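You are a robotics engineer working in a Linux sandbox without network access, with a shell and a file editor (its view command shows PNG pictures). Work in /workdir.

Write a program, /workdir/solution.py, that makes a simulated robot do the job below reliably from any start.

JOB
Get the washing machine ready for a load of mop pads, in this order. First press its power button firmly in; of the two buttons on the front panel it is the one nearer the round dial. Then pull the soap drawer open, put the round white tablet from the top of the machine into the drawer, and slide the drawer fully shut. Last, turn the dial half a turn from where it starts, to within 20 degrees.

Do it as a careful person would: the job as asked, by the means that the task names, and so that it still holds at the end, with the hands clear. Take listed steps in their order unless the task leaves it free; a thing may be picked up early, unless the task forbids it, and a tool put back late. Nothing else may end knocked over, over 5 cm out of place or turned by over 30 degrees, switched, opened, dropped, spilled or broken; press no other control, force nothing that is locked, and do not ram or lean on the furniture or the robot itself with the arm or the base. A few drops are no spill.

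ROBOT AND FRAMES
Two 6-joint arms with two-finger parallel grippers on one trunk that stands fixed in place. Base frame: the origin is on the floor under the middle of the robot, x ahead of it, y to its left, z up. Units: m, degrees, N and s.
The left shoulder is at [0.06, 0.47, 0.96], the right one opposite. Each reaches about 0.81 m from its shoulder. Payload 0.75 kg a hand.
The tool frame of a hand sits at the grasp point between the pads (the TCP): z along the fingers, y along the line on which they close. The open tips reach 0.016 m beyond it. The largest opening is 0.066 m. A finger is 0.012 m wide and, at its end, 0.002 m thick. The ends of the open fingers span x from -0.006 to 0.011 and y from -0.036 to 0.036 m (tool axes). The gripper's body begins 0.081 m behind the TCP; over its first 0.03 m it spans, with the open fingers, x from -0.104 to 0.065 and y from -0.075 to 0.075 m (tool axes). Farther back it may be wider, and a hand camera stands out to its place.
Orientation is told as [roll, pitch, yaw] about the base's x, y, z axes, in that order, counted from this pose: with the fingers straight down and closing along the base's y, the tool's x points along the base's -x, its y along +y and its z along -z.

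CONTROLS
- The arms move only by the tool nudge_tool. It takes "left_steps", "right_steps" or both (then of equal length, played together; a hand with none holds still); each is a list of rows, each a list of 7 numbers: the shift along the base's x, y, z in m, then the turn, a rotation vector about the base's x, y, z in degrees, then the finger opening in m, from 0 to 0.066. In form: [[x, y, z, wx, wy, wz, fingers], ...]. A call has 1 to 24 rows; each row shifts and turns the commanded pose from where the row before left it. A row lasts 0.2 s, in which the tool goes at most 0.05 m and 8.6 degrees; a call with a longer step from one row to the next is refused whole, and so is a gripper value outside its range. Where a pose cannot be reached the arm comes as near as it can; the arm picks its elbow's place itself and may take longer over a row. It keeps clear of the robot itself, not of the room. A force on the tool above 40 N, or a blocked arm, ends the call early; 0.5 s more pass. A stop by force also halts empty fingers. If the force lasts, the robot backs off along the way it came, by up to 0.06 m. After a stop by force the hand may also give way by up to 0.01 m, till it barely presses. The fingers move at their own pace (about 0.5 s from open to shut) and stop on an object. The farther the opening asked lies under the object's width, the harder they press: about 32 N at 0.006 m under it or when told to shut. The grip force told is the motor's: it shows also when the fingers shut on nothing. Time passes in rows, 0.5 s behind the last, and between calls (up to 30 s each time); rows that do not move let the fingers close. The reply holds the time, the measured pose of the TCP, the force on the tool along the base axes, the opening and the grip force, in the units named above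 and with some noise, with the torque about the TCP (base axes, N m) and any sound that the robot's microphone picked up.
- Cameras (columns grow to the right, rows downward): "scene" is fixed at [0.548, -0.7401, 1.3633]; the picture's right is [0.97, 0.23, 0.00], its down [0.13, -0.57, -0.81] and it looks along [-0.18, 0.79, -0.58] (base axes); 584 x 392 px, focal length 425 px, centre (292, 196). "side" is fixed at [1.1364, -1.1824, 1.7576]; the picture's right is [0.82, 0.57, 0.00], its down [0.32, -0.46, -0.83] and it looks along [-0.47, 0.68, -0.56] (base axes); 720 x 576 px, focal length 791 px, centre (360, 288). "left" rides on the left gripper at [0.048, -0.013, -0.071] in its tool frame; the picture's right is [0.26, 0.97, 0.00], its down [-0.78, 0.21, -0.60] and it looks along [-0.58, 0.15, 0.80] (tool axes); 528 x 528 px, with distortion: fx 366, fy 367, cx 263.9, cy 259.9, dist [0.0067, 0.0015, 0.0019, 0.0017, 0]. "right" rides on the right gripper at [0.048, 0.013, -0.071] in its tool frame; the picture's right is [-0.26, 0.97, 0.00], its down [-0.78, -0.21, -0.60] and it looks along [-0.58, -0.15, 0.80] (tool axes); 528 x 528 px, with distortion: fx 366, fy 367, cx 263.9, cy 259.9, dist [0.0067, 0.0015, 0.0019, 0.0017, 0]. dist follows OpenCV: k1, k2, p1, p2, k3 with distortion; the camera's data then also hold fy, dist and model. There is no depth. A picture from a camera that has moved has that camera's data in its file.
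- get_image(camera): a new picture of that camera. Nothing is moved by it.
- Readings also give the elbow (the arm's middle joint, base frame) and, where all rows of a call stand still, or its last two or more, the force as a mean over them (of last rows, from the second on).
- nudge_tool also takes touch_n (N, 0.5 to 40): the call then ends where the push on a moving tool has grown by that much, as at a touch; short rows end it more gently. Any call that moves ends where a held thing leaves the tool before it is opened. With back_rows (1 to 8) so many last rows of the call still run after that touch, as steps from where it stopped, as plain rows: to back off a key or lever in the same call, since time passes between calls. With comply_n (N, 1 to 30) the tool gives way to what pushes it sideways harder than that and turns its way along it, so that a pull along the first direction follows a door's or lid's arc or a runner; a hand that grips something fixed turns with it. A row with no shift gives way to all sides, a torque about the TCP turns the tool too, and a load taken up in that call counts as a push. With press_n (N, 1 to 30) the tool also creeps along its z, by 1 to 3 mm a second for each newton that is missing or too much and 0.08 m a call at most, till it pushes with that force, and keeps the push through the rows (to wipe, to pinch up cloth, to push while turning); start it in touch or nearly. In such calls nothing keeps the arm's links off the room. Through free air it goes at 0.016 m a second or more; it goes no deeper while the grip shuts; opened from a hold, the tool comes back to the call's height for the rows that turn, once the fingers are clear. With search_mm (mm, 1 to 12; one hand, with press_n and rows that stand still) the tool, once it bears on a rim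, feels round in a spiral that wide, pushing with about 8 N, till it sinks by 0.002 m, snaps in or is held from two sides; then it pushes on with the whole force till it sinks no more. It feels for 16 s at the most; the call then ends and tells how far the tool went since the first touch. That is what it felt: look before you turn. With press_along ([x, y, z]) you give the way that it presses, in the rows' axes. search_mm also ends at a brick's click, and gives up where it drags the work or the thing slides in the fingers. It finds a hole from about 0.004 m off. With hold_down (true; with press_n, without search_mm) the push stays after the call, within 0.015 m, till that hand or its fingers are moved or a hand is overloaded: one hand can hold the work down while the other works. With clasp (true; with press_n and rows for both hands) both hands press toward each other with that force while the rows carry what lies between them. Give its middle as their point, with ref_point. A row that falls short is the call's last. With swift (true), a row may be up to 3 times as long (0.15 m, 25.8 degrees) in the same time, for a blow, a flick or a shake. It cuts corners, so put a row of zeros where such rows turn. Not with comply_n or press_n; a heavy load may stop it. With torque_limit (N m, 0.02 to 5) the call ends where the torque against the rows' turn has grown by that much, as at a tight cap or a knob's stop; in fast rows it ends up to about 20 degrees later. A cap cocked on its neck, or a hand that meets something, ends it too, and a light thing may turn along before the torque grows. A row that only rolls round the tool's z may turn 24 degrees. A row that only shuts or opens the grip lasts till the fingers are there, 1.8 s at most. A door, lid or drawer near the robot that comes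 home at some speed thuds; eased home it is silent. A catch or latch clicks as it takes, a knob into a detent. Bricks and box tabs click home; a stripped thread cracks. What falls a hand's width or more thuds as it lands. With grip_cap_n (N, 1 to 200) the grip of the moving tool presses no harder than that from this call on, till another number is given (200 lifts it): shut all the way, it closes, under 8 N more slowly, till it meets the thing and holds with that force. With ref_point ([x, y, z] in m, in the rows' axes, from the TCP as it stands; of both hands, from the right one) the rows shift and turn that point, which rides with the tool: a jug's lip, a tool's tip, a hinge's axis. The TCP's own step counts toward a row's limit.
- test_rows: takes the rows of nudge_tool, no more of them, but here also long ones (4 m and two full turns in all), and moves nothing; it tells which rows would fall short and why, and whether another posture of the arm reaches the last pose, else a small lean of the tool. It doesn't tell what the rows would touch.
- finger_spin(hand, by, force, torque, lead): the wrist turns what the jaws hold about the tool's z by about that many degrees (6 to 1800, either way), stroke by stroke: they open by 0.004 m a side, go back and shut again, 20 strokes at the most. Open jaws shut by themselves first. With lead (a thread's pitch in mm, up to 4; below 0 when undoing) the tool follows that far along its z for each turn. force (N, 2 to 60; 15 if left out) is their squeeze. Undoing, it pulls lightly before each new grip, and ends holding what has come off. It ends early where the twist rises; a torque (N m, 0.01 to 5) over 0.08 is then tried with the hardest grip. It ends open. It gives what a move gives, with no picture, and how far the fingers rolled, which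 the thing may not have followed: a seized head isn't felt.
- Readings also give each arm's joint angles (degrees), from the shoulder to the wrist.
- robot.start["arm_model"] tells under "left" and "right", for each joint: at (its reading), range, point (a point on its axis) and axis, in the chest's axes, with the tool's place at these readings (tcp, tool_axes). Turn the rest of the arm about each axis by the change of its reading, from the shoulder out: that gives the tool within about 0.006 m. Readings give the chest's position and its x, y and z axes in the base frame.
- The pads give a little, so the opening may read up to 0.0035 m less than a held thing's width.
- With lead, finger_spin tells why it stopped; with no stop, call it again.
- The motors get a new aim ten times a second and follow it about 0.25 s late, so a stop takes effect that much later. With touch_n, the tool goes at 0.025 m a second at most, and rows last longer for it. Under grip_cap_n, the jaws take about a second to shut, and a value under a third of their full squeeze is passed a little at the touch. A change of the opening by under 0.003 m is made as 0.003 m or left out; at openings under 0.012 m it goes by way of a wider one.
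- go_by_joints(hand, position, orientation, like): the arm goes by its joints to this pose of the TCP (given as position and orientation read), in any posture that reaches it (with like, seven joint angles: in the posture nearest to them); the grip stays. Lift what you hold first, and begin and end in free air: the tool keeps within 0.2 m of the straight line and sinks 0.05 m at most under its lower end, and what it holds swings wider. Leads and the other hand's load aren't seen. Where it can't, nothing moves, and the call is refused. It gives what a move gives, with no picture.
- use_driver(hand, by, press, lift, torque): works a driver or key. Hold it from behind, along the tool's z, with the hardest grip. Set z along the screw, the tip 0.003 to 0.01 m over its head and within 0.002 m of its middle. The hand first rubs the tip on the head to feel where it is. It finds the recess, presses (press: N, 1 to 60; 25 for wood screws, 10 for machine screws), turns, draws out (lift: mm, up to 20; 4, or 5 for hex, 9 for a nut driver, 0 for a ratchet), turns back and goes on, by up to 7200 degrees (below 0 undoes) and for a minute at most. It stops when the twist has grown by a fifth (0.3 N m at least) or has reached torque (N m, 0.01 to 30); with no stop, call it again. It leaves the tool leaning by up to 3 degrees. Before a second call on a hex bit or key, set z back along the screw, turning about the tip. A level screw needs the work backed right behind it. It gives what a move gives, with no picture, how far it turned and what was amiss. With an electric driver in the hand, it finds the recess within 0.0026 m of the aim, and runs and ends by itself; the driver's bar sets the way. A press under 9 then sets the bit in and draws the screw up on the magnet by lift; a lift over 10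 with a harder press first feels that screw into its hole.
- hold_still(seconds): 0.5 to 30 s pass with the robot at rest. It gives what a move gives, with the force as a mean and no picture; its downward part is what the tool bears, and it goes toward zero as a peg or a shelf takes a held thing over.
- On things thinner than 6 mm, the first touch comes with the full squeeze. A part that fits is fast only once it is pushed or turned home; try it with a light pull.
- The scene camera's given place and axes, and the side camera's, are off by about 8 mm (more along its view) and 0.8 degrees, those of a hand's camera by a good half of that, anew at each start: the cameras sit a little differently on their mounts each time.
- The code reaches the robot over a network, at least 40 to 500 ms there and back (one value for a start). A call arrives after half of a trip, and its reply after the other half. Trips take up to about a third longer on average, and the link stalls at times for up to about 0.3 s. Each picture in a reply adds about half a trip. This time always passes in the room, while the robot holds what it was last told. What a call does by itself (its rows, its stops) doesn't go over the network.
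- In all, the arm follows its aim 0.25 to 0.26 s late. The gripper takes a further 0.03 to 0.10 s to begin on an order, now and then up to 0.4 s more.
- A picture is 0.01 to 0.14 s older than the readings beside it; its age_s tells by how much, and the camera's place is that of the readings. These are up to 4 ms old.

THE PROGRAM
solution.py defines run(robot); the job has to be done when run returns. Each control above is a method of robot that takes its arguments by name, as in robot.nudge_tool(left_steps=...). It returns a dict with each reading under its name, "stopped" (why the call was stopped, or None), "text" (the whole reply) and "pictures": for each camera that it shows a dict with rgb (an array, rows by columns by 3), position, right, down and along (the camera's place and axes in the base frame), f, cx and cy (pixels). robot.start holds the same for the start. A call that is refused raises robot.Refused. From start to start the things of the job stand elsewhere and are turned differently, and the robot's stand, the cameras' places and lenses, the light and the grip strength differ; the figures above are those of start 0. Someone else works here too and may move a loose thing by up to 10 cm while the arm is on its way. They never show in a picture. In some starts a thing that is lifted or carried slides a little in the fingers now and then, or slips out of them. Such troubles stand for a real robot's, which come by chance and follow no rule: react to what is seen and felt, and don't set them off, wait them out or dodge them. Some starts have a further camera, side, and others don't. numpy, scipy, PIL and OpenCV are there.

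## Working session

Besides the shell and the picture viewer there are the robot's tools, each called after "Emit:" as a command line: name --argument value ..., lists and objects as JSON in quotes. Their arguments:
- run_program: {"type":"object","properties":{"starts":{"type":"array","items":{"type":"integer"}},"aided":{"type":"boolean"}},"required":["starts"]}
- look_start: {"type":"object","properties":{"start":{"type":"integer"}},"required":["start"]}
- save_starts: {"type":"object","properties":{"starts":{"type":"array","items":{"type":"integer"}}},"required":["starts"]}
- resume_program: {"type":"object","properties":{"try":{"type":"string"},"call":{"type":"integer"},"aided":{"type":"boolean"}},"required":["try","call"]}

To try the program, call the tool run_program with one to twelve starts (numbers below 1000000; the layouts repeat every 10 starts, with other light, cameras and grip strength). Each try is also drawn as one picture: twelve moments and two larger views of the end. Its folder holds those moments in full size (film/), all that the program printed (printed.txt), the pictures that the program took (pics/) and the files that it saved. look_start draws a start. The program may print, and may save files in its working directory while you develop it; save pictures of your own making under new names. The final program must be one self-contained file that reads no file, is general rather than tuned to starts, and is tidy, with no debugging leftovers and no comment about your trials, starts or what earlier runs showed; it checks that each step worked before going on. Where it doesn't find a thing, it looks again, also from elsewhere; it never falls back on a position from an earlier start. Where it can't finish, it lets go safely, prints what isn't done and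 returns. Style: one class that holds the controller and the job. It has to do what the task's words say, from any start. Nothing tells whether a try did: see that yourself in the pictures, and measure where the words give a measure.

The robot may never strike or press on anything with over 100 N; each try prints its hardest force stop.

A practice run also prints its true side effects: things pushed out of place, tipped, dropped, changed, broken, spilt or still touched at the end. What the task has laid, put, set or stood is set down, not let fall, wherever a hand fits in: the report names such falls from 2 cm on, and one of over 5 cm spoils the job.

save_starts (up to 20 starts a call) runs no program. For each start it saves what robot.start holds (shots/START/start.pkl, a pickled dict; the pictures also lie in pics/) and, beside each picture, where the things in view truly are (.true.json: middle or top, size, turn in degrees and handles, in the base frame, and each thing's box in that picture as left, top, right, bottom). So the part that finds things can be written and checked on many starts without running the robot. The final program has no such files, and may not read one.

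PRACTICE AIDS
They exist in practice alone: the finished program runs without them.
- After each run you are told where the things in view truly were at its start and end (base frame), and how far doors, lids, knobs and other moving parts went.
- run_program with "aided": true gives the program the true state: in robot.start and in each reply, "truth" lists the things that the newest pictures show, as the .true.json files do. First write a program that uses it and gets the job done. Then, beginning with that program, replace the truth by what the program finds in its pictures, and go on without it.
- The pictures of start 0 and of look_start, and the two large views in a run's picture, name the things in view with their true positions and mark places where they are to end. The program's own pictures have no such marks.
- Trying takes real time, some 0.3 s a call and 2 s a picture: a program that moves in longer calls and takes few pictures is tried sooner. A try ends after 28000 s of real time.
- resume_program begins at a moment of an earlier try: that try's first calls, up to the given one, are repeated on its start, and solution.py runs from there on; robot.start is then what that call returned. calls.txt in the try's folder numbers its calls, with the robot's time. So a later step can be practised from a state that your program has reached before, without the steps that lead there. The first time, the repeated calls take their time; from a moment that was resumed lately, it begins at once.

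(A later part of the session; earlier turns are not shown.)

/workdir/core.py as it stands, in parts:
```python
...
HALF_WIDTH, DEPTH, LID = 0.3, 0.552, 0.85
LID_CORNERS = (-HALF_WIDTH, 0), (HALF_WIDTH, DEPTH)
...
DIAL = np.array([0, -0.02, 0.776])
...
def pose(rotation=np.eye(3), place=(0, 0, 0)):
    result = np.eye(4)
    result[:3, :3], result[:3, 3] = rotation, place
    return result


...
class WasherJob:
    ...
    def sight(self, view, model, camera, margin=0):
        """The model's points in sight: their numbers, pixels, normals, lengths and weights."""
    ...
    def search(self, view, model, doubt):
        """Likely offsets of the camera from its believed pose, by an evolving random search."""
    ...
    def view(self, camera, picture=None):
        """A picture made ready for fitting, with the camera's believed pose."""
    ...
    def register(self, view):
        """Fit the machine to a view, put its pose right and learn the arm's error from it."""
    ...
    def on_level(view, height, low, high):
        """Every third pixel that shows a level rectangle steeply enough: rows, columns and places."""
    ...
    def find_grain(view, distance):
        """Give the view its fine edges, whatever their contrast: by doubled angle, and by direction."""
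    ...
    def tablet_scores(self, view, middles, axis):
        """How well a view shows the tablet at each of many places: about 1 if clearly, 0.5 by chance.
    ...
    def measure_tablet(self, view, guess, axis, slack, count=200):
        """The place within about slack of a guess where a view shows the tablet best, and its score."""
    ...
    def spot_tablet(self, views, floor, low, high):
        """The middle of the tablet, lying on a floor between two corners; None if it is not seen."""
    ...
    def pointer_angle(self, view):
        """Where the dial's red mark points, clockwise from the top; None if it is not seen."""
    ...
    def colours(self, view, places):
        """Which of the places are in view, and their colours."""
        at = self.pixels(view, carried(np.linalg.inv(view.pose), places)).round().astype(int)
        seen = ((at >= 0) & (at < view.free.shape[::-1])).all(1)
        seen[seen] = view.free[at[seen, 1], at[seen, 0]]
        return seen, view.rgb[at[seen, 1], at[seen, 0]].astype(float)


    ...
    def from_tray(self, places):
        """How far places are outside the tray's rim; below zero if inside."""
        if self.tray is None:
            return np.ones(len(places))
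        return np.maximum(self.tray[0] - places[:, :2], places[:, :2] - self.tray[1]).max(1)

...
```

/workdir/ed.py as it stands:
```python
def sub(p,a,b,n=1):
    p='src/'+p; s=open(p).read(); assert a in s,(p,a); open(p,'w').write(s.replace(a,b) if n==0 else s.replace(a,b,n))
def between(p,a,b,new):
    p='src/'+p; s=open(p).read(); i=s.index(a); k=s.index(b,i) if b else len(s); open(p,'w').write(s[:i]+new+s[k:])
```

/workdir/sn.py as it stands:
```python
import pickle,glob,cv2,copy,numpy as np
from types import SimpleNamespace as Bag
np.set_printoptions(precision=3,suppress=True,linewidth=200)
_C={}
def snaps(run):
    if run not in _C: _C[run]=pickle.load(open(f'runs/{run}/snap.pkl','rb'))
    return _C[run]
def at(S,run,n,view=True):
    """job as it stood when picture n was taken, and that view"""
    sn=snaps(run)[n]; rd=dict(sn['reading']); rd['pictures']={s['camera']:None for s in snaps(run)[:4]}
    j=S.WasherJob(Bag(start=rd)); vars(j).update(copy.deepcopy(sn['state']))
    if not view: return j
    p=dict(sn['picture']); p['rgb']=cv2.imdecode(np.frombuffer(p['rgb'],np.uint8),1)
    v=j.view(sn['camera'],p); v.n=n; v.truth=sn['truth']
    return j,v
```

View /tmp/m.png

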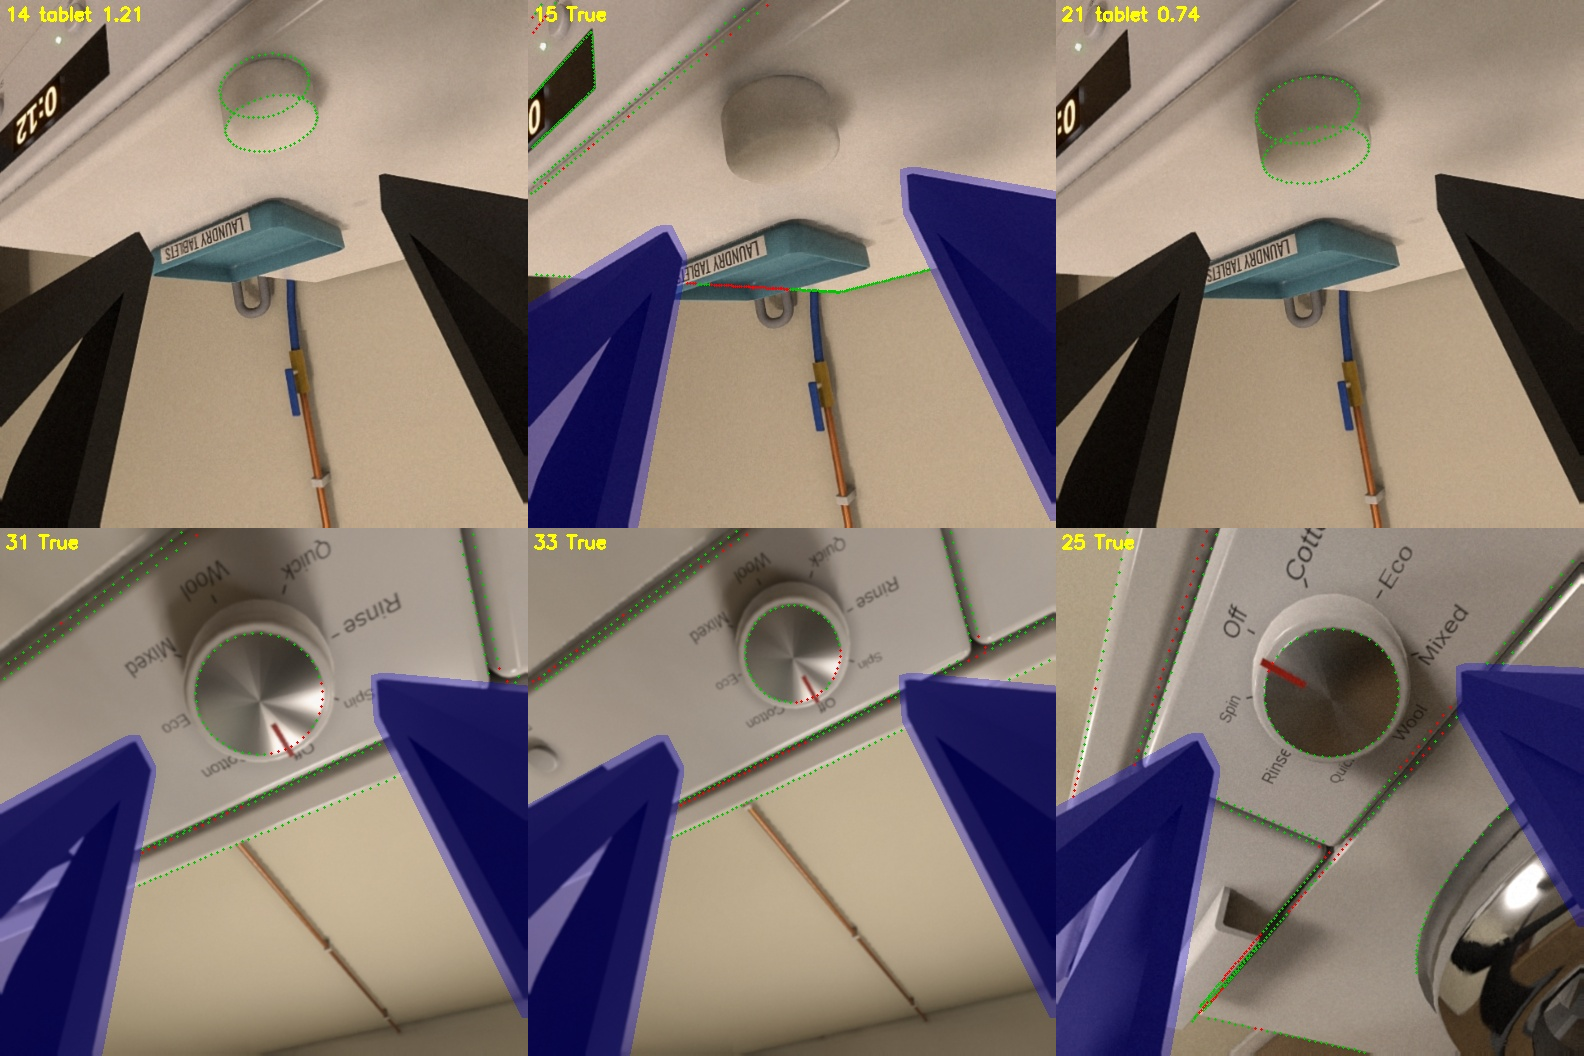

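```bash
cd /workdir && export OMP_NUM_THREADS=1 && cat > t_dial.py <<'EOF'
import core as S, re, glob, sn
from core import *
from sn import at
from multiprocessing import Pool
def prof(j,v):
    angles,radii=np.meshgrid(np.radians(np.arange(360)),np.arange(0.012,0.0205,0.001))
    places=DIAL-0.001*Y+radii[...,None]*np.dstack([np.sin(angles),0*angles,np.cos(angles)])
    seen,rgb=j.colours(v,places.reshape(-1,3))
    red=np.zeros(len(seen)); red[seen]=np.log((rgb[:,0]+15)/(rgb[:,1]+15))
    red[~seen]=np.median(red[seen]) if seen.any() else 0
    p=red.reshape(-1,360).mean(0)
    p=np.mean([np.roll(p,k) for k in range(-2,3)],0)
    c=p-np.maximum(np.roll(p,14),np.roll(p,-14))
    k=c.argmax(); o=np.roll(c,-k)[20:-20].max()
    return k,c[k],o,seen.mean()
def one(f):
    run=f.split('/')[1]; out=[]
    for m in re.finditer(r'pointer_angle\(view(\d+)\) -> (\S+)',open(f).read()):
        j,v=at(S,run,int(m.group(1))); j.register(v)
        out.append((run,m.group(1),m.group(2),*prof(j,v)))
    sn._C.clear()
    return out
fs=sorted(sum((glob.glob('runs/%s_*/log.txt'%r) for r in ('013','014','015','023','025')),[]))
res=sum(Pool(2).map(one,fs,1),[])
print(len(res))
for r in sorted(res,key=lambda r:r[4])[:12]: print(r[0],r[1],r[2],r[3],'%.2f %.2f %.2f'%r[4:])
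print('second peaks'); 
for r in sorted(res,key=lambda r:-r[5])[:5]: print(r[0],r[1],r[2],r[3],'%.2f %.2f %.2f'%r[4:])
print('max diff',max(abs((float(r[2])-r[3]+180)%360-180) for r in res if r[2]!='None'))
EOF
time python t_dial.py
```

```text
132
025_start66 33 None 359 0.50 0.01 1.00
025_start66 32 None 359 0.51 0.01 1.00
025_start66 31 None 0 0.52 0.01 1.00
013_start26 24 -0.5750 359 0.61 0.01 1.00
014_start36 23 -1.8181 358 0.64 0.02 1.00
013_start22 23 -0.7500 359 0.67 0.02 1.00
014_start34 29 -0.7045 359 0.67 0.01 1.00
015_start46 22 -0.8679 359 0.67 0.01 1.00
023_start54 35 -1.6458 358 0.68 0.01 1.00
023_start53 39 -0.1600 0 0.69 0.01 1.00
025_start64 23 -0.5714 359 0.69 0.01 1.00
013_start21 23 -1.1666 359 0.73 0.01 1.00
second peaks
025_start65 26 -179.6836 180 1.00 0.02 1.00
014_start30 24 178.7710 179 0.99 0.02 1.00
013_start20 23 1.8332 2 1.10 0.02 1.00
015_start45 22 -179.2223 180 1.00 0.02 1.00
014_start34 30 179.5115 179 1.02 0.02 1.00
max diff 6.5697999999999865
real	0m22.298s
user	0m42.061s
sys	0m1.435s
```

```bash
cd /workdir && python - <<'EOF'
import re,glob,numpy as np
# all near sightings: best score, and false candidates
rows=[];false=[]
for f in sorted(sum((glob.glob('runs/%s_*/log.txt'%r) for r in ('013','014','015','022','023','025')),[])):
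    L=open(f).read().split('\n')
    for i,l in enumerate(L):
        if 'spot_tablet(' in l and '0.8500' in l:
            c=[(a,float(b),np.array([float(x) for x in p.split()])) for a,b,p in re.findall(r'(\w+) ([\d.]+) \[([^\]]*)\];',l)]
            v=re.search(r'\(\((.*?)\)',l).group(1); none='-> None' in l
            if ',' not in v: rows.append((c[0][1] if c else 0,none,f.split('/')[1],v))
            if not none:
                for x in c[1:]:
                    if np.linalg.norm(x[2]-c[0][2])>30: false.append((x[1],f.split('/')[1],v,x[0],x[2]))
print(len(rows)); print([r for r in sorted(rows) if r[0]<0.95 and not ('025_start62' in r[2] and int(r[3][4:])>30)])
for r in sorted(false,key=lambda r:-r[0])[:14]: print(r)
EOF
```

```text
189
[(0.4, True, '022_start56', 'view15'), (0.46, True, '023_start52', 'view29'), (0.57, True, '014_start34', 'view15'), (0.57, True, '015_start58', 'view13'), (0.6, True, '014_start29', 'view15'), (0.69, True, '025_start62', 'view27'), (0.7, True, '025_start62', 'view15'), (0.74, True, '015_start43', 'view13'), (0.74, True, '025_start62', 'view21'), (0.76, True, '025_start72', 'view15'), (0.77, False, '025_start72', 'view21'), (0.79, False, '013_start28', 'view16'), (0.82, False, '013_start28', 'view19'), (0.85, False, '023_start52', 'view35'), (0.88, False, '023_start54', 'view21'), (0.89, False, '023_start54', 'view27'), (0.9, False, '015_start48', 'view13'), (0.9, False, '022_start51', 'view19'), (0.9, False, '023_start52', 'view41'), (0.91, False, '023_start52', 'view28'), (0.91, False, '025_start61', 'view15'), (0.92, False, '013_start22', 'view15'), (0.92, False, '013_start28', 'view17'), (0.92, False, '014_start33', 'view15'), (0.92, False, '014_start34', 'view21'), (0.92, False, '023_start51', 'view15'), (0.92, False, '023_start54',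 'view20'), (0.93, False, '015_start68', 'view20'), (0.93, False, '025_start66', 'view17'), (0.94, False, '014_start32', 'view15'), (0.94, False, '015_start42', 'view13'), (0.94, False, '022_start56', 'view20'), (0.94, False, '022_start56', 'view26'), (0.94, False, '022_start56', 'view27')]
(0.94, '015_start45', 'view9,view10,view11', 'right', array([-152.6,  118.1,  869.6]))
(0.91, '014_start35', 'view10,view11,view12,view13', 'right', array([-153.1,  115.6,  870.1]))
(0.91, '015_start49', 'view9,view10,view11', 'right', array([-195.1,  140.9,  869.9]))
(0.88, '014_start29', 'view10,view11,view12,view13', 'right', array([-195.6,  139.2,  869.9]))
(0.86, '025_start66', 'view23', 'left', array([239.2, 342.4, 859.9]))
(0.84, '014_start39', 'view10,view11,view12,view13', 'right', array([-194.3,  136.5,  870.5]))
(0.81, '023_start52', 'view40', 'right', array([183.9, 292.9, 859.8]))
(0.81, '023_start52', 'view40', 'right', array([150.3, 290. , 860.3]))
(0.81, '023_start55', 'view42', 'left', array([247.4, 399.8, 858.3]))
(0.78, '023_start52', 'view42,view43,view44,view45', 'right', array([170.3, 291.6, 859.8]))
(0.78, '023_start55', 'view42', 'left', array([243.3, 367.3, 859.9]))
(0.76, '023_start52', 'view40', 'right', array([223.3, 291.7, 859.7]))
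(0.76, '023_start54', 'view27', 'right', array([178.9, 291.6, 859.8]))
(0.76, '025_start66', 'view23', 'left', array([228. , 315.9, 862.4]))
```

```bash
cd /workdir && export OMP_NUM_THREADS=1 && python - <<'EOF'
from ed import *
between('d_find.py','    def pointer_angle(self, view):','    def colours(','''    def pointer_angle(self, view):
        """Where the dial's red mark points, clockwise from the top; None if it is not seen."""
        radii, angles = np.array(list(product(np.arange(0.012, 0.0205, 0.001), np.radians(np.arange(360))))).T
        places = DIAL - 0.001 * Y + radii[:, None] * np.c_[np.sin(angles), 0 * angles, np.cos(angles)]
        seen, rgb = self.colours(view, places)
        redness = np.zeros(len(places))
        redness[seen] = np.log((rgb[:, 0] + 15) / (rgb[:, 1] + 15))
        redness = np.mean([np.roll(redness.reshape(-1, 360), shift, 1) for shift in range(-2, 3)], axis=(0, 1))
        contrast = redness - np.maximum(np.roll(redness, 14), np.roll(redness, -14))
        return contrast.argmax() if contrast.max() > 0.2 else None

''')
EOF
sh build.sh; cat > t_sight.py <<'EOF'
import core as S, re, glob, sn
from core import *
from sn import at
from multiprocessing import Pool
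def one(f):
    run=f.split('/')[1]; out=[]
    L=open(f).read()
    ms=list(re.finditer(r'spot_tablet\(\((.*?)\), 0.8500.*?-> (None|\[.*?\])',L))
    for k,m in enumerate(ms):
        if ',' in m.group(1): continue
        n=int(m.group(1)[4:]); j,v=at(S,run,n); j.register(v)
        if j.tablet is None: continue
        after=next((x.group(2) for x in ms[k:] if x.group(2)!='None'),None)
        if after is None: continue
        after=np.array([float(x) for x in after[1:-1].split()]); moved=np.linalg.norm(after-j.tablet)
        places=j.on_level(v,LID+.01,j.tablet[:2]-.02,j.tablet[:2]+.02)[2]
        if not len(places): out.append((run,n,moved,0,0)); continue
        j.find_grain(v,v.pose[2,3]-LID); sc=j.tablet_scores(v,places,Z)
        b=j.measure_tablet(v,places[sc.argmax()],Z,np.full(3,.003))
        out.append((run,n,moved,b.score,np.linalg.norm(b.middle-after),sc.max()))
        # chance level: the same search 6 cm away
        for d in ((.06,0),(-.06,0),(0,.06)):
            c=j.tablet[:2]+d
            if moved<.02 and j.from_tray(np.r_[c,0][None])[0]>.02 and abs(c[0])<.28:
                p=j.on_level(v,LID+.01,np.maximum(c-.02,(-.3,0)),c+.02)[2]
                if len(p):
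                    s=j.tablet_scores(v,p,Z); out.append((run,n,9,j.measure_tablet(v,p[s.argmax()],Z,np.full(3,.003)).score,0,s.max()))
    sn._C.clear()
    return out
fs=sorted(sum((glob.glob('runs/%s_*/log.txt'%r) for r in ('013','014','015','023','025')),[]))
res=sum(Pool(2).map(one,fs,1),[])
pickle=__import__('pickle'); pickle.dump(res,open('/tmp/sight.pkl','wb'))
print('there');  [print(r[0],r[1],np.round(r[2:],3)) for r in sorted((r for r in res if r[2]<.02),key=lambda r:r[3])[:16]]
print('moved');  [print(r[0],r[1],np.round(r[2:],3)) for r in sorted((r for r in res if .02<=r[2]<5),key=lambda r:-r[3])[:10]]
c=np.array([r[3] for r in res if r[2]>5]); print('chance',len(c),np.percentile(c,[50,90,97,99,100]))
EOF
time python t_sight.py
```

```text
there
023_start52 29 [0.    0.465 0.019 0.436]
025_start62 63 [0.001 0.649 0.001 0.641]
025_start62 27 [0.001 0.655 0.004 0.644]
025_start62 15 [0.001 0.657 0.004 0.648]
025_start62 45 [0.001 0.661 0.004 0.643]
025_start62 39 [0.001 0.694 0.001 0.669]
025_start62 51 [0.001 0.715 0.    0.709]
025_start62 57 [0.001 0.733 0.003 0.716]
025_start62 21 [0.    0.736 0.003 0.72 ]
015_start43 13 [0.002 0.739 0.002 0.733]
025_start62 33 [0.001 0.741 0.001 0.724]
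025_start72 15 [0.001 0.755 0.004 0.742]
025_start72 21 [0.001 0.77  0.    0.752]
013_start28 19 [0.003 0.825 0.001 0.813]
023_start52 35 [0.001 0.845 0.001 0.811]
023_start54 21 [0.    0.882 0.    0.745]
moved
015_start46 12 [0.027 1.341 0.    0.499]
013_start26 14 [0.03  1.264 0.001 0.456]
025_start65 15 [0.062 0.358 0.037 0.331]
015_start68 13 [0.057 0.313 0.031 0.209]
025_start67 15 [0.079 0.29  0.075 0.206]
013_start28 16 [0.055 0.257 0.061 0.219]
015_start42 13 [0.096 0.241 0.088 0.228]
025_start66 15 [0.046 0.227 0.042 0.165]
015_start48 13 [0.059 0.226 0.061 0.203]
014_start34 15 [0.09  0.226 0.078 0.215]
chance 441 [0.206 0.334 0.406 0.491 0.743]
real	0m37.501s
user	1m11.668s
sys	0m1.831s
```

```bash
cd /workdir && export OMP_NUM_THREADS=1 && cat > t_false.py <<'EOF'
import core as S, re, glob, sn
from core import *
from sn import at
from multiprocessing import Pool
def one(f):
    run=f.split('/')[1]; out=[]
    L=open(f).read()
    for m in re.finditer(r'spot_tablet\(\((.*?)\), 0.8500.*?-> (\[.*?\])',L):
        true=np.array([float(x) for x in m.group(2)[1:-1].split()])
        for name in m.group(1).split(','):
            n=int(name[4:])
            if n>40: continue
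            j,v=at(S,run,n)
            if n<4: continue
            j.register(v)
            places=j.on_level(v,LID+.01,*LID_CORNERS)[2]
            if not len(places): continue
            j.find_grain(v,v.pose[2,3]-LID)
            sc=np.concatenate([j.tablet_scores(v,p,Z) for p in np.array_split(places,len(places)//5000+1)])
            for _ in range(4):
                if sc.max()<.3: break
                g=places[sc.argmax()]; b=j.measure_tablet(v,g,Z,np.full(3,.003)); sc[np.linalg.norm(places-g,axis=1)<.03]=0
                if b.score>.55:
                    inner=b.middle+np.array(list(product((-.01,0,.01),(-.01,0,.01),(-.006,0,.006))))
                    rgb=j.colours(v,inner)[1]
                    teal=(rgb[:,1:].min(1)>1.3*rgb[:,0]+6).mean() if len(rgb) else 1
                    ratio=np.percentile(rgb[:,0]+15,10)/np.percentile(rgb[:,0]+15,90) if len(rgb) else 0
                    out.append((run,n,v.camera,np.linalg.norm(b.middle-true)<.022,b.score,teal,ratio))
    sn._C.clear()
    return out
fs=sorted(sum((glob.glob('runs/%s_*/log.txt'%r) for r in ('014','015','023','025')),[]))
res=sum(Pool(2).map(one,fs,1),[])
T=[r for r in res if r[3]];F=[r for r in res if not r[3]]
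print(len(T),'true teal',np.percentile([r[5] for r in T],[50,95,99,100]),'ratio',np.percentile([r[6] for r in T],[0,1,5,50]))
print(len(F),'false')
for r in sorted(F,key=lambda r:-r[4])[:30]: print(r[0],r[1],r[2],np.round(r[4:],2))
print('left over',[ (r[0],r[1],r[2],round(r[4],2),round(r[6],2)) for r in sorted(F,key=lambda r:-r[4]) if r[5]<.1][:14])
EOF
time python t_false.py
```

```text
283 true teal [0. 0. 0. 0.] ratio [0.565 0.583 0.619 0.733]
266 false
025_start66 20 left [1.03 0.   0.65]
015_start45 13 left [0.86 0.63 0.63]
025_start66 23 left [0.86 0.3  0.61]
015_start45 13 left [0.84 0.41 0.65]
023_start52 40 right [0.81 0.74 0.59]
023_start52 40 right [0.81 0.78 0.61]
015_start46 12 left [0.8 0.  0.5]
015_start68 15 right [0.78 0.74 0.51]
015_start68 20 right [0.78 0.63 0.53]
015_start49 13 left [0.77 0.   0.45]
015_start68 20 right [0.77 0.74 0.53]
015_start68 20 right [0.76 0.74 0.53]
023_start54 27 right [0.76 0.67 0.5 ]
015_start48 13 right [0.76 0.7  0.46]
015_start68 15 right [0.76 0.59 0.52]
025_start66 23 left [0.76 0.04 0.66]
023_start52 40 right [0.76 0.78 0.65]
014_start39 15 left [0.76 0.   0.38]
015_start49 13 left [0.75 0.   0.47]
014_start38 15 right [0.75 0.   0.47]
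025_start98 15 right [0.75 0.52 0.48]
015_start68 15 right [0.75 0.48 0.53]
014_start28 16 right [0.75 0.52 0.49]
023_start55 28 left [0.75 0.81 0.78]
015_start68 13 right [0.75 0.59 0.49]
014_start32 15 right [0.75 0.11 0.67]
015_start42 13 right [0.75 0.07 0.66]
014_start28 16 right [0.74 0.7  0.53]
025_start98 15 right [0.74 0.67 0.5 ]
023_start78 21 right [0.74 0.   0.75]
left over [('025_start66', 20, 'left', np.float64(1.03), np.float64(0.65)), ('015_start46', 12, 'left', np.float64(0.8), np.float64(0.5)), ('015_start49', 13, 'left', np.float64(0.77), np.float64(0.45)), ('025_start66', 23, 'left', np.float64(0.76), np.float64(0.66)), ('014_start39', 15, 'left', np.float64(0.76), np.float64(0.38)), ('015_start49', 13, 'left', np.float64(0.75), np.float64(0.47)), ('014_start38', 15, 'right', np.float64(0.75), np.float64(0.47)), ('015_start42', 13, 'right', np.float64(0.75), np.float64(0.66)), ('023_start78', 21, 'right', np.float64(0.74), np.float64(0.75)), ('014_start39', 15, 'left', np.float64(0.74), np.float64(0.38)), ('015_start46', 13, 'left', np.float64(0.74), np.float64(0.52)), ('014_start38', 15, 'right', np.float64(0.73), np.float64(0.5)), ('025_start69', 15, 'left', np.float64(0.73), np.float64(0.42)), ('015_start46', 12, 'left', np.float64(0.71), np.float64(0.51))]
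real	1m38.624s
user	3m10.380s
sys	0m3.621s
```

```bash
cd /workdir && cat build.sh && wc -l src/*.py && cat src/a_head.py src/b_kin.py
```

```text
cd /workdir; cat src/a_head.py src/b_kin.py src/c_see.py src/d_find.py src/e_job.py src/z_end.py > core.py
if [ "$1" = final ]; then cp core.py solution.py; else cat core.py src/debug.py > solution.py; fi
  128 src/a_head.py
  402 src/b_kin.py
  297 src/c_see.py
  245 src/d_find.py
  181 src/debug.py
  469 src/e_job.py
   40 src/far.py
   17 src/resume.py
   12 src/t_press.py
   34 src/tour.py
    3 src/z_end.py
 1828 total
"""Ready a washing machine: power on, tablet into the soap drawer, dial half a turn.

The arms' readings are only roughly true, so each hand finds its own place by fitting the
machine's edges to its camera's pictures just before it touches anything.

Poses are 4x4 matrices. Unless said otherwise they are in the machine's frame: the origin is on
the floor under the dial, x runs to the right along the front panel, y into the machine, z up.
Lengths are in metres and angles in degrees.
"""
from contextlib import suppress
from itertools import product
from math import acos, atan2, cos, hypot, radians, sin
from types import SimpleNamespace as Bag

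import cv2
import numpy as np
from scipy.spatial.transform import Rotation

X, Y, Z = np.eye(3)
HANDS = ("right", "left")

# The arms and grippers.
JOINT_LOW = np.array([-175, -104, 2, -175, -105, -175])
JOINT_HIGH = np.array([175, 70, 178, 175, 126, 175])
LINK, ELBOW_OFFSET, HAND_LENGTH = 0.3, 0.0596, 0.1997
PARKED = np.array([0.0, -15, 95, 0, 90, 0])
SWEEP = np.array([3, 3, 2, 1, 1, 0.6])  # how far each joint moves the hand, compared with the others
FINGERS_DOWN = np.diag([-1.0, 1, -1])
OPEN = 0.066
TIP = np.array([0.003, 0, 0.016])
PADS = np.array([0.003, 0, 0.009])
BODY_BALLS = np.array([(0, y, -0.087, 0.018) for y in np.linspace(-0.06, 0.06, 7)]
                      + [(0.05, y, -0.092, 0.018) for y in (-0.015, 0.015)]
                      + [(-0.08, 0, -0.113, 0.033), (-0.04, 0, -0.12, 0.025)]
                      + [(0, 0, z, 0.038) for z in (-0.125, -0.16, -0.2)])
FINGER_HULL = np.array([(8, 0, 16), (-2.2, 0, 16), (8, 2, 16), (16.5, 20, -26), (16.5, 4, -26), (-26, 6, -48),
                        (-26, 28, -48), (28, 6, -48), (28, 28, -48), (-20, 7, -65), (-20, 28, -65),
                        (15, 7, -65), (15, 28, -65)]) / 1000
# How far an arm may be from its readings (six joints, then a shift) and how that drifts in a long move.
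ARM_ERROR = np.array([0.7, 0.7, 0.8, 2.8, 2.6, 2.8, 0.005, 0.005, 0.004])
ARM_DRIFT = np.array([0.3, 0.3, 0.4, 0.7, 0.7, 0.7, 0.0015, 0.0015, 0.0015])

# The machine and the tablet.
HALF_WIDTH, DEPTH, LID = 0.3, 0.552, 0.85
LID_CORNERS = (-HALF_WIDTH, 0), (HALF_WIDTH, DEPTH)
LID_LOW, BODY_TOP = 0.8294, 0.7257
PANEL_Y, PANEL_LEFT, PANEL_LOW, PANEL_TOP = 0.005, -0.0762, 0.7284, 0.8263
DISPLAY = np.array([(0.1301, 0, 0.7816), (0.2773, 0, 0.7816), (0.2773, 0, 0.812), (0.1301, 0, 0.812)])
BUTTON = np.array([0.155, -0.005, 0.76])
DIAL = np.array([0, -0.02, 0.776])
DIAL_WIDTH, DIAL_CAP_RADIUS, DIAL_RANGE = 0.0515, 0.0208, 315
DRAWER_X, DRAWER_Y, DRAWER_TOP = (-0.293, -0.08), (-0.0009, 0.0157), 0.8247
HANDLE_X, HANDLE_Y, HANDLE_Z, HANDLE_HEIGHT = (-0.243, -0.129), -0.0245, 0.754, 0.023
TUB_WALLS, TUB_RIM = (-0.2729, -0.1857, -0.1414, -0.099), 0.814
TUB_X, TUB_FLOOR = -0.227, 0.741
TABLET_RADIUS, TABLET_HEIGHT = 0.02, 0.02

DIRECTIONS = 16  # edges in pictures are sorted into so many directions


def spin(vector):
    """Rotation matrix of a rotation vector."""
    return cv2.Rodrigues(np.radians(np.asarray(vector, float)))[0]


def spin_of(matrix):
    """Rotation vector of a rotation matrix."""
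    return Rotation.from_matrix(matrix[:3, :3]).as_rotvec(degrees=True)


def pose(rotation=np.eye(3), place=(0, 0, 0)):
    result = np.eye(4)
    result[:3, :3], result[:3, 3] = rotation, place
    return result


def shifted(start, shift):
    return pose(place=shift) @ start


def backed(start, distance):
    """The pose drawn back along its own z."""
    return start @ pose(place=-distance * Z)


def offset(start, change):
    """The pose turned in place by change[:3] and shifted by change[3:]."""
    return pose(spin(change[:3]) @ start[:3, :3], start[:3, 3] + change[3:])


def difference(start, end):
    """The change for which offset(start, change) is end."""
    return np.r_[spin_of(end[:3, :3] @ start[:3, :3].T), end[:3, 3] - start[:3, 3]]


def line(start, end, step, turn):
    """Poses on the straight way from start (left out) to end."""
    change = difference(start, end)
    count = int(max(np.linalg.norm(change[:3]) / turn, np.linalg.norm(change[3:]) / step)) + 1
    return [offset(start, change * k / count) for k in range(1, count + 1)]


def carried(frame, points):
    return points @ frame[:3, :3].T + frame[:3, 3]


def attitude(yaw, pitch, roll):
    """Tool axes. With all zero the fingers point into the machine, the camera under them."""
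    return spin(yaw * Z) @ spin(-pitch * X) @ np.column_stack([-Z, -X, Y]) @ spin(roll * Z)


class WasherJob:
    """The robot's controller and the job."""

    def __init__(self, robot):
        self.robot = robot
        self.reading = robot.start
        self.random = np.random.default_rng(0)
        self.chest = np.array(robot.start["chest position"])
        self.machine = np.eye(4)  # its pose in the base frame
        self.drawer = 0.0         # how far it is out
        self.tablet = None        # its middle, while it is known to lie on the lid
        self.tray = None          # its low and high corner
        self.arms = {hand: Bag(aim=self.joints(hand), bias=np.zeros(6), opening=OPEN, held=None,
                               error=np.zeros(9), doubt=np.diag(ARM_ERROR ** 2), mount=None, given_mount=None)
                     for hand in HANDS}


    # ---- Kinematics ----

    def joints(self, hand):
        return np.delete(np.array(self.reading[hand + "_joint angles"], float), 2)

    def width(self, hand):
        return self.reading[hand + "_gripper_width"]

    def shoulder(self, hand):
        return self.chest + [0.06, -0.47 if hand == "right" else 0.47, 0]

    def read_pose(self, hand):
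        """The tool's pose in the base frame, as the motors tell it."""
        turn = Rotation.from_euler("xyz", self.reading[hand + "_orientation"], degrees=True)
        return pose(turn.as_matrix() @ FINGERS_DOWN, self.reading[hand + "_position"])

    def links(self, hand, q):
        """Elbow, wrist and tool pose in the base frame."""
        side = 1 if hand == "right" else -1
        base = spin(side * q[0] * Z)
        upper, lower = base @ spin(q[1] * Y), base @ spin((q[1] + q[2]) * Y)
        elbow = self.shoulder(hand) + upper @ [ELBOW_OFFSET, 0, LINK]
        wrist = elbow + LINK * lower[:, 2]
        tool = lower @ spin(side * q[3] * Z) @ spin(q[4] * Y) @ spin(side * q[5] * Z)
        return elbow, wrist, pose(tool, wrist + HAND_LENGTH * tool[:, 2])

    def forward(self, hand, q):
        return self.links(hand, q)[2]

    def solve(self, hand, goal, bend):
        """Readings that put the tool at goal, the wrist bent to the given side; None if too far."""
        side, error = 1 if hand == "right" else -1, self.arms[hand].error
        tool = self.machine @ goal
        x, y, z = tool[:3, 3] - HAND_LENGTH * tool[:3, 2] - self.shoulder(hand) - error[6:]
        upper, kink = hypot(LINK, ELBOW_OFFSET), atan2(ELBOW_OFFSET, LINK)
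        stretch = (x * x + y * y + z * z - upper ** 2 - LINK ** 2) / (2 * upper * LINK)
        if abs(stretch) >= 1:
            return None
        fold = acos(stretch)
        lean = atan2(hypot(x, y), z) - atan2(LINK * sin(fold), upper + LINK * stretch) - kink
        heading, lean, fold = np.degrees([atan2(y, x), lean, fold + kink])
        rest = (spin(heading * Z) @ spin((lean + fold) * Y)).T @ tool[:3, :3]
        wrist = np.degrees([side * atan2(bend * rest[1, 2], bend * rest[0, 2]),
                            bend * acos(np.clip(rest[2, 2], -1, 1)),
                            side * atan2(bend * rest[2, 1], -bend * rest[2, 0])])
        return np.r_[side * heading, lean, fold, wrist] - error[:6]

    def true_pose(self, hand, read=None, error=None):
        """Where the tool is believed to be: its read pose with the arm's error put right."""
        q = self.joints(hand)
        read = self.read_pose(hand) if read is None else read
        error = self.arms[hand].error if error is None else error
        change = self.forward(hand, q + error[:6]) @ np.linalg.inv(self.forward(hand, q))
        return np.linalg.inv(self.machine) @ shifted(change @ read, error[6:])

    # ---- Planning ----

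    def obstacles(self, out):
        """Boxes (middles, half sizes) round the machine, its drawer that far out, and the things on it."""
        boxes = [(-HALF_WIDTH, 0, 0, HALF_WIDTH, DEPTH, LID),
                 (-0.24, -0.07, 0.2, 0.24, 0, 0.677),                   # door
                 (-0.027, -0.024, 0.749, 0.027, 0, 0.803),              # dial
                 (-0.298, -out, 0.728, -0.079, 0.02 - out, 0.826),      # drawer's front
                 (-0.245, -0.026 - out, 0.743, -0.127, -out, 0.767),    # its handle
                 (-0.275, -out, 0.735, -0.097, 0.02, 0.815),            # its tub
                 (-2, DEPTH + 0.05, 0, 2, 2, 2.5)]                      # wall
        if self.tray is not None:
            boxes.append((*self.tray[0], LID, *self.tray[1], LID + 0.026))
        if self.tablet is not None:
            boxes.append((*(self.tablet[:2] - 0.02), LID, *(self.tablet[:2] + 0.02), LID + 0.02))
        boxes = np.array(boxes)
        return (boxes[:, :3] + boxes[:, 3:]) / 2, (boxes[:, 3:] - boxes[:, :3]) / 2

    def balls(self, hand, q, fingers=True):
        """Middles (base frame) and radii of balls that cover the forearm and the hand."""
        arm = self.arms[hand]
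        elbow, wrist, tool = self.links(hand, q + arm.error[:6])
        balls = [BODY_BALLS]
        if fingers:
            balls += [[(0.003, side * (arm.opening / 2 + y), z, radius)] for side in (-1, 1)
                      for y, z, radius in ((0, 0.01, 0.007), (0.008, -0.015, 0.012), (0.015, -0.05, 0.022))]
        if fingers and arm.held is not None:
            balls.append([(0.003, 0, 0.005, TABLET_RADIUS)])
        balls = np.vstack(balls)
        places = np.vstack([carried(tool, balls[:, :3]), np.linspace(wrist, elbow, 8)])
        return places + arm.error[6:], np.r_[balls[:, 3], np.full(8, 0.038)]

    def surroundings(self, hand, other_parked=False, out=None):
        """What an arm has to keep clear of; out is the drawer's place, if not the present one."""
        other = self.other(hand)
        places, radii = self.balls(other, PARKED if other_parked else self.joints(other))
        posts = np.array([self.shoulder(hand), self.shoulder(other)]
                         + [self.chest + [-0.1, 0, z] for z in np.arange(-0.1, 0.8, 0.07)])
        return Bag(boxes=self.obstacles(self.drawer if out is None else out), frame=np.linalg.inv(self.machine),
                   places=np.vstack([places, posts]), radii=np.r_[radii + 0.02, np.full(len(posts), 0.07)])

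    def gaps(self, hand, q, world, fingers=True):
        """How far each of an arm's balls is from the nearest obstacle."""
        places, radii = self.balls(hand, q, fingers)

        def to_boxes(points, middles, halves):
            outside = np.abs(points[:, None] - middles) - halves
            return (np.linalg.norm(np.maximum(outside, 0), axis=2) + np.minimum(outside.max(2), 0)).min(1)

        beam = to_boxes(places, self.chest + [[0, 0, -0.16]], np.array([[0.172, 0.61, 0.035]]))
        robot = (np.linalg.norm(places[:, None] - world.places, axis=2) - world.radii).min(1)
        things = to_boxes(carried(world.frame, places), *world.boxes)
        return np.minimum(np.minimum(beam, robot), things) - radii

    def clearance(self, hand, q, world, fingers=True):
        return self.gaps(hand, q, world, fingers).min()

    @staticmethod
    def other(hand):
        return "left" if hand == "right" else "right"

    def ease(self, hand, path, bend):
        """How well the joints suit a path of poses, from 0 (at a limit) to 1, and their angles."""
        angles = []
        for goal in path:
            angles.append(self.solve(hand, goal, bend))
            if angles[-1] is None:
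                return -1, None
        q = np.array(angles)
        if np.abs(np.diff(q, axis=0)).max(initial=0) > 100:
            return -1, None
        room = np.minimum(q - JOINT_LOW, JOINT_HIGH - q).min(0) / [20, 5, 10, 14, 12, 14]
        return min(1, room.min(), (q[:, 2].min() - 20) / 22, (np.abs(q[:, 4]).min() - 6) / 14), q

    def best_of(self, options, bends=(1, -1), fingers=False, out=None):
        """The best of the options (hand, path, cost) by reach, clearance and cost; None if none will do."""
        worlds = {hand: self.surroundings(hand, True, out) for hand in HANDS}
        best = None
        for option, bend in product(sorted(options, key=lambda option: option.cost), bends):
            needed = max(0.15, best.worth + option.cost if best else 0)
            if needed >= 1:
                break
            ease, q = self.ease(option.hand, option.path, bend)
            if ease > needed:
                room = min(self.clearance(option.hand, at, worlds[option.hand], fingers) for at in q)
                ease = min(ease, room / (0.04 if fingers else 0.016))
            if ease > needed:
                best = Bag(**vars(option), bend=bend, q=q, ease=ease, worth=ease - option.cost)
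        return best

    def choose(self, options, what, **limits):
        plan = self.best_of(options, **limits)
        if plan is None:
            raise RuntimeError(f"no arm can reach {what}")
        return plan

    def route(self, hand, goal, direct=True):
        """Joint angles to pass through on a free way to goal, which is the last of them."""
        start, world = self.joints(hand), self.surroundings(hand)
        ends = [(end, self.clearance(hand, end, world)) for end in (start, goal)]

        def free_share(a, b):
            for share in np.linspace(0, 1, int(np.abs((b - a) * SWEEP).max() / 6) + 2):
                q = a + share * (b - a)
                needed = min(room - 0.004 + margin / 80 * np.abs(q - end).max() for end, room in ends)
                if self.clearance(hand, q, world) < min(margin, needed):
                    return 0.7 * share
            return 1

        for margin in (0.05, 0.04, 0.03, 0.02):
            if direct and free_share(start, goal) == 1:
                return [goal]
            way = self.connect(start, goal, free_share)
            if way:
                while len(way) > 3:
                    spare = [k for k in range(1, len(way) - 1) if free_share(way[k - 1], way[k + 1]) == 1]
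                    if not spare:
                        break
                    del way[spare[0]]
                return way[1:]
        raise RuntimeError(f"no free way for the {hand} arm")

    def connect(self, start, goal, free_share):
        """Grow a tree of free moves from each end toward random places, till both get to the same one.

        The places lie above the straight way at first, and more and more often round the trees' own ends.
        """
        trees = [[start]], [[goal]]
        for spread in np.linspace(0.2, 1.5, 400):
            middle = start + self.random.random() * (goal - start)
            if self.random.random() < spread - 0.5:
                tree = trees[self.random.integers(2)]
                middle, spread = tree[self.random.integers(len(tree))][-1], 0.5
            lift = np.array([0, -30, 0, 0, 0, 0]) + self.random.normal(size=6) * [20, 15, 20, 25, 25, 20]
            via = np.clip(middle + spread * lift, JOINT_LOW + 6, JOINT_HIGH - 6)
            via[2], shares = max(via[2], 35), []
            for tree in trees:
                way = min(tree, key=lambda way: np.linalg.norm((via - way[-1]) * SWEEP))
                shares.append(free_share(way[-1], via))
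                if shares[-1] > 0.1:
                    tree.append(way + [way[-1] + shares[-1] * (via - way[-1])])
            if min(shares) == 1:
                return trees[0][-1] + trees[1][-1][-2::-1]
        return None

    # ---- Motion ----

    def take(self, reply):
        """Keep a reply's readings. The more an arm has moved, the less its error is known."""
        before = {hand: self.joints(hand) for hand in HANDS}
        self.reading = reply
        for hand, arm in self.arms.items():
            travel = min(np.abs(self.joints(hand) - before[hand]).max() / 90, 1)
            arm.doubt = arm.doubt + np.diag(travel * ARM_DRIFT ** 2)

    def go_by_joints(self, hand, goal):
        """Go straight to these joint angles, in legs short enough for the robot. False if stopped on the way."""
        start = self.joints(hand)
        tools = [self.forward(hand, q) for q in np.linspace(start, goal, 13)]
        turning = sum(np.linalg.norm(difference(a, b)[:3]) for a, b in zip(tools, tools[1:]))
        legs = int(max(turning / 80, np.abs((goal - start) / [40, 40, 40, 70, 70, 90]).max())) + 1
        self.arms[hand].bias = np.zeros(6)
        for q in np.linspace(start, goal, legs + 1)[1:]:
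            q[4] = np.copysign(max(abs(q[4]), 4), q[4])  # a straight wrist leaves the posture open
            aim = np.clip(q - np.where(goal > start, *self.lag(hand, q)), JOINT_LOW, JOINT_HIGH)
            tool = self.forward(hand, aim)
            angles = Rotation.from_matrix(tool[:3, :3] @ FINGERS_DOWN).as_euler("xyz", degrees=True)
            self.take(self.robot.go_by_joints(hand=hand, position=tool[:3, 3].tolist(),
                                              orientation=angles.tolist(), like=np.insert(aim, 2, 0).tolist()))
            if not self.arrived(hand, aim):
                return False
        return True

    def resting_aim(self, hand):
        """The aim with which the arm stays where it is, pushing nowhere."""
        q = self.joints(hand)
        return q - np.mean(self.lag(hand, q), axis=0)

    def arrived(self, hand, aim):
        """Note the arm's aim after a move. False if the move was cut short, which resets the aim."""
        short = self.reading["stopped"] or "out of reach" in self.reading["text"]
        self.arms[hand].aim = self.resting_aim(hand) if short else aim
        return not short

    def withdraw(self, hand):
        """Slide out of a tight place, step by step toward where there is more room."""
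        world, bend, path = self.surroundings(hand), np.sign(self.joints(hand)[4]), [self.true_pose(hand)]
        steps = [0.012 * np.array(way) / np.linalg.norm(way) for way in product((-1, 0, 1), repeat=3) if any(way)]

        def crowding(tool):
            q = self.solve(hand, tool, bend)
            if q is None or (q < JOINT_LOW + 1).any() or (q > JOINT_HIGH - 1).any():
                return np.inf
            return np.exp(-self.gaps(hand, q, world) / 0.008).sum()

        while len(path) < 20 and crowding(path[-1]) > 0.03:
            best = min((shifted(path[-1], step) for step in steps), key=crowding)
            if crowding(best) >= crowding(path[-1]):
                break
            path.append(best)
        if len(path) > 1:
            self.glide(hand, *path[1:])

    def travel(self, hand, goal):
        """Go through free air to these joint angles, by another way if the first does not work."""
        for attempt in range(4):
            self.withdraw(hand)
            try:
                if all(self.go_by_joints(hand, via) for via in self.route(hand, goal, attempt == 0)):
                    return
            except self.robot.Refused:
                continue
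            if self.has_lost_tablet(hand):
                return
        raise RuntimeError(f"the {hand} arm cannot get through")

    def has_lost_tablet(self, hand):
        return self.arms[hand].held is not None and self.width(hand) < 0.015

    def park(self, hand):
        if np.abs(self.joints(hand) - PARKED).max() > 5:
            self.travel(hand, PARKED)

    def go_to(self, plan):
        """Take the plan's hand to the start of its path, with the other one out of the way."""
        self.park(self.other(plan.hand))
        self.withdraw(plan.hand)
        if self.arms[plan.hand].held is None and self.width(plan.hand) < OPEN - 0.003:
            self.grip(plan.hand, OPEN)
        self.travel(plan.hand, plan.q[0])

    def close_in(self, plan):
        """Go to the path's first pose and then its second, looking at both."""
        self.go_to(plan)
        self.look(plan.hand)
        for _ in range(3):
            self.settle(plan.hand, plan.path[1])
            view = self.look(plan.hand)
            if self.distance(plan.hand, plan.path[1]) < 0.005:
                break
        return view

    def lag(self, hand, q):
        """How far each joint rests beyond its aim after a rising and after a falling move."""
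        elbow = LINK * sin(radians(q[1])) + ELBOW_OFFSET * cos(radians(q[1]))
        wrist = elbow + LINK * sin(radians(q[1] + q[2]))
        rising = np.array([-0.16, 1.3 * elbow, 0, -0.14, -0.1, -0.08])
        falling = np.array([0.15, 0.8 + 1.9 * elbow + 2.9 * wrist, 0.78, 0, 0.34, 0.1])
        return rising + self.arms[hand].bias, falling + self.arms[hand].bias

    def send(self, hand, aims):
        """Run rows through these aims (joint angles). False if the call was cut short."""
        arm, rows = self.arms[hand], []
        last = self.forward(hand, arm.aim)
        for aim in aims:
            for tool in line(last, self.forward(hand, aim), 0.04, 8):
                change, last = difference(last, tool), tool
                rows.append([*change[3:].tolist(), *change[:3].tolist(), arm.opening])
        for first in range(0, len(rows), 24):
            self.take(self.robot.nudge_tool(**{hand + "_steps": rows[first:first + 24]}))
            if not self.arrived(hand, aims[-1]):
                return False
        return True

    def glide(self, hand, *goals, step=0.015, free=True):
        """Move in straight lines through the goals, aiming past each joint's friction. False if cut short.

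        A move that is free of contact also teaches the arm's bias.
        """
        arm, q, here = self.arms[hand], self.joints(hand), self.true_pose(hand)
        bend, aim, aims = np.sign(q[4]), arm.aim, []
        driven = np.zeros(6, bool)
        for goal in goals:
            for tool in line(here, goal, step, 5):
                wanted = self.solve(hand, tool, bend)
                if wanted is None or np.abs(wanted - q).max() > 45:
                    return False
                rising, falling = self.lag(hand, wanted)
                moves = np.abs(wanted - q) > 0.1
                lag = np.where(wanted > q, rising, falling)
                if not aims:
                    aims.append(np.where(moves, q - lag, aim))
                aim = np.where(moves, wanted - lag, np.clip(aim, q - falling, q - rising))
                q, driven = np.where(moves, wanted, q), driven | moves
                aims.append(aim)
            here = goal
        done = self.send(hand, aims)
        if done and free:
            arm.bias = np.clip(arm.bias + 0.5 * driven * (self.joints(hand) - q), -1.5, 1.5)
        return done

    def distance(self, hand, goal):
        return np.linalg.norm(difference(self.true_pose(hand), goal)[3:])

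    def reach(self, hand, goal, step=0.015):
        """Glide to a pose, going on after stops on force while that gains ground: friction alone can cause them."""
        left = [np.inf, np.inf]
        while not self.glide(hand, goal, step=step):
            left.append(self.distance(hand, goal))
            if "force" not in str(self.reading["stopped"]) or left[-1] > left[-3] - 0.003:
                return False
        return True

    def settle(self, hand, goal, within=0.002):
        """Reach a pose and correct what is left over."""
        for _ in range(4):
            if not self.reach(hand, goal) or self.distance(hand, goal) < within:
                return

    def back_off(self, hand, *goals):
        for goal in goals:
            self.reach(hand, goal, 0.01)

    def grip(self, hand, opening):
        """Set the fingers, again if that is cut short; returns the width they come to."""
        self.arms[hand].opening = opening
        for _ in range(3):
            if self.send(hand, [self.arms[hand].aim] * 2):
                break
        return self.width(hand)

    def let_go(self, hand, opening):
        """Take the strain off the arm, so that it does not spring, and open the fingers."""
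        self.send(hand, [self.resting_aim(hand)])
        self.arms[hand].held = None
        self.grip(hand, opening)

    def press(self, hand, touch, beyond):
        """Creep in along y from just short of the touch pose, till the push is firmly above the friction.

        No joint is ever aimed back on the way, which would let a button go and press it anew.
        """
        self.settle(hand, shifted(touch, -0.012 * Y), 0.003)
        near, at = (self.solve(hand, shifted(touch, y * Y), np.sign(self.joints(hand)[4])) for y in (-0.01, 0))
        if near is None or at is None:
            return
        aim, slope = at - np.where(at > near, *self.lag(hand, at)), (at - near) / 0.01
        depth, pushes, clicked = -0.009, [], False
        while depth < beyond and self.send(hand, [aim + depth * slope]):
            force = self.reading[hand + "_contact_force"]
            pushes.append(-np.dot(force, self.machine[:3, 1]))
            rise = pushes[-1] - np.percentile(pushes[:6], 65)
            clicked = clicked or "click" in str(self.reading.get("heard"))
            if pushes[-1] > 21 and rise > (4 if np.linalg.norm(force) > 32 else 6 if clicked else 8):
                return
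            depth += 0.0006 if clicked or rise > 3 else 0.0012
```

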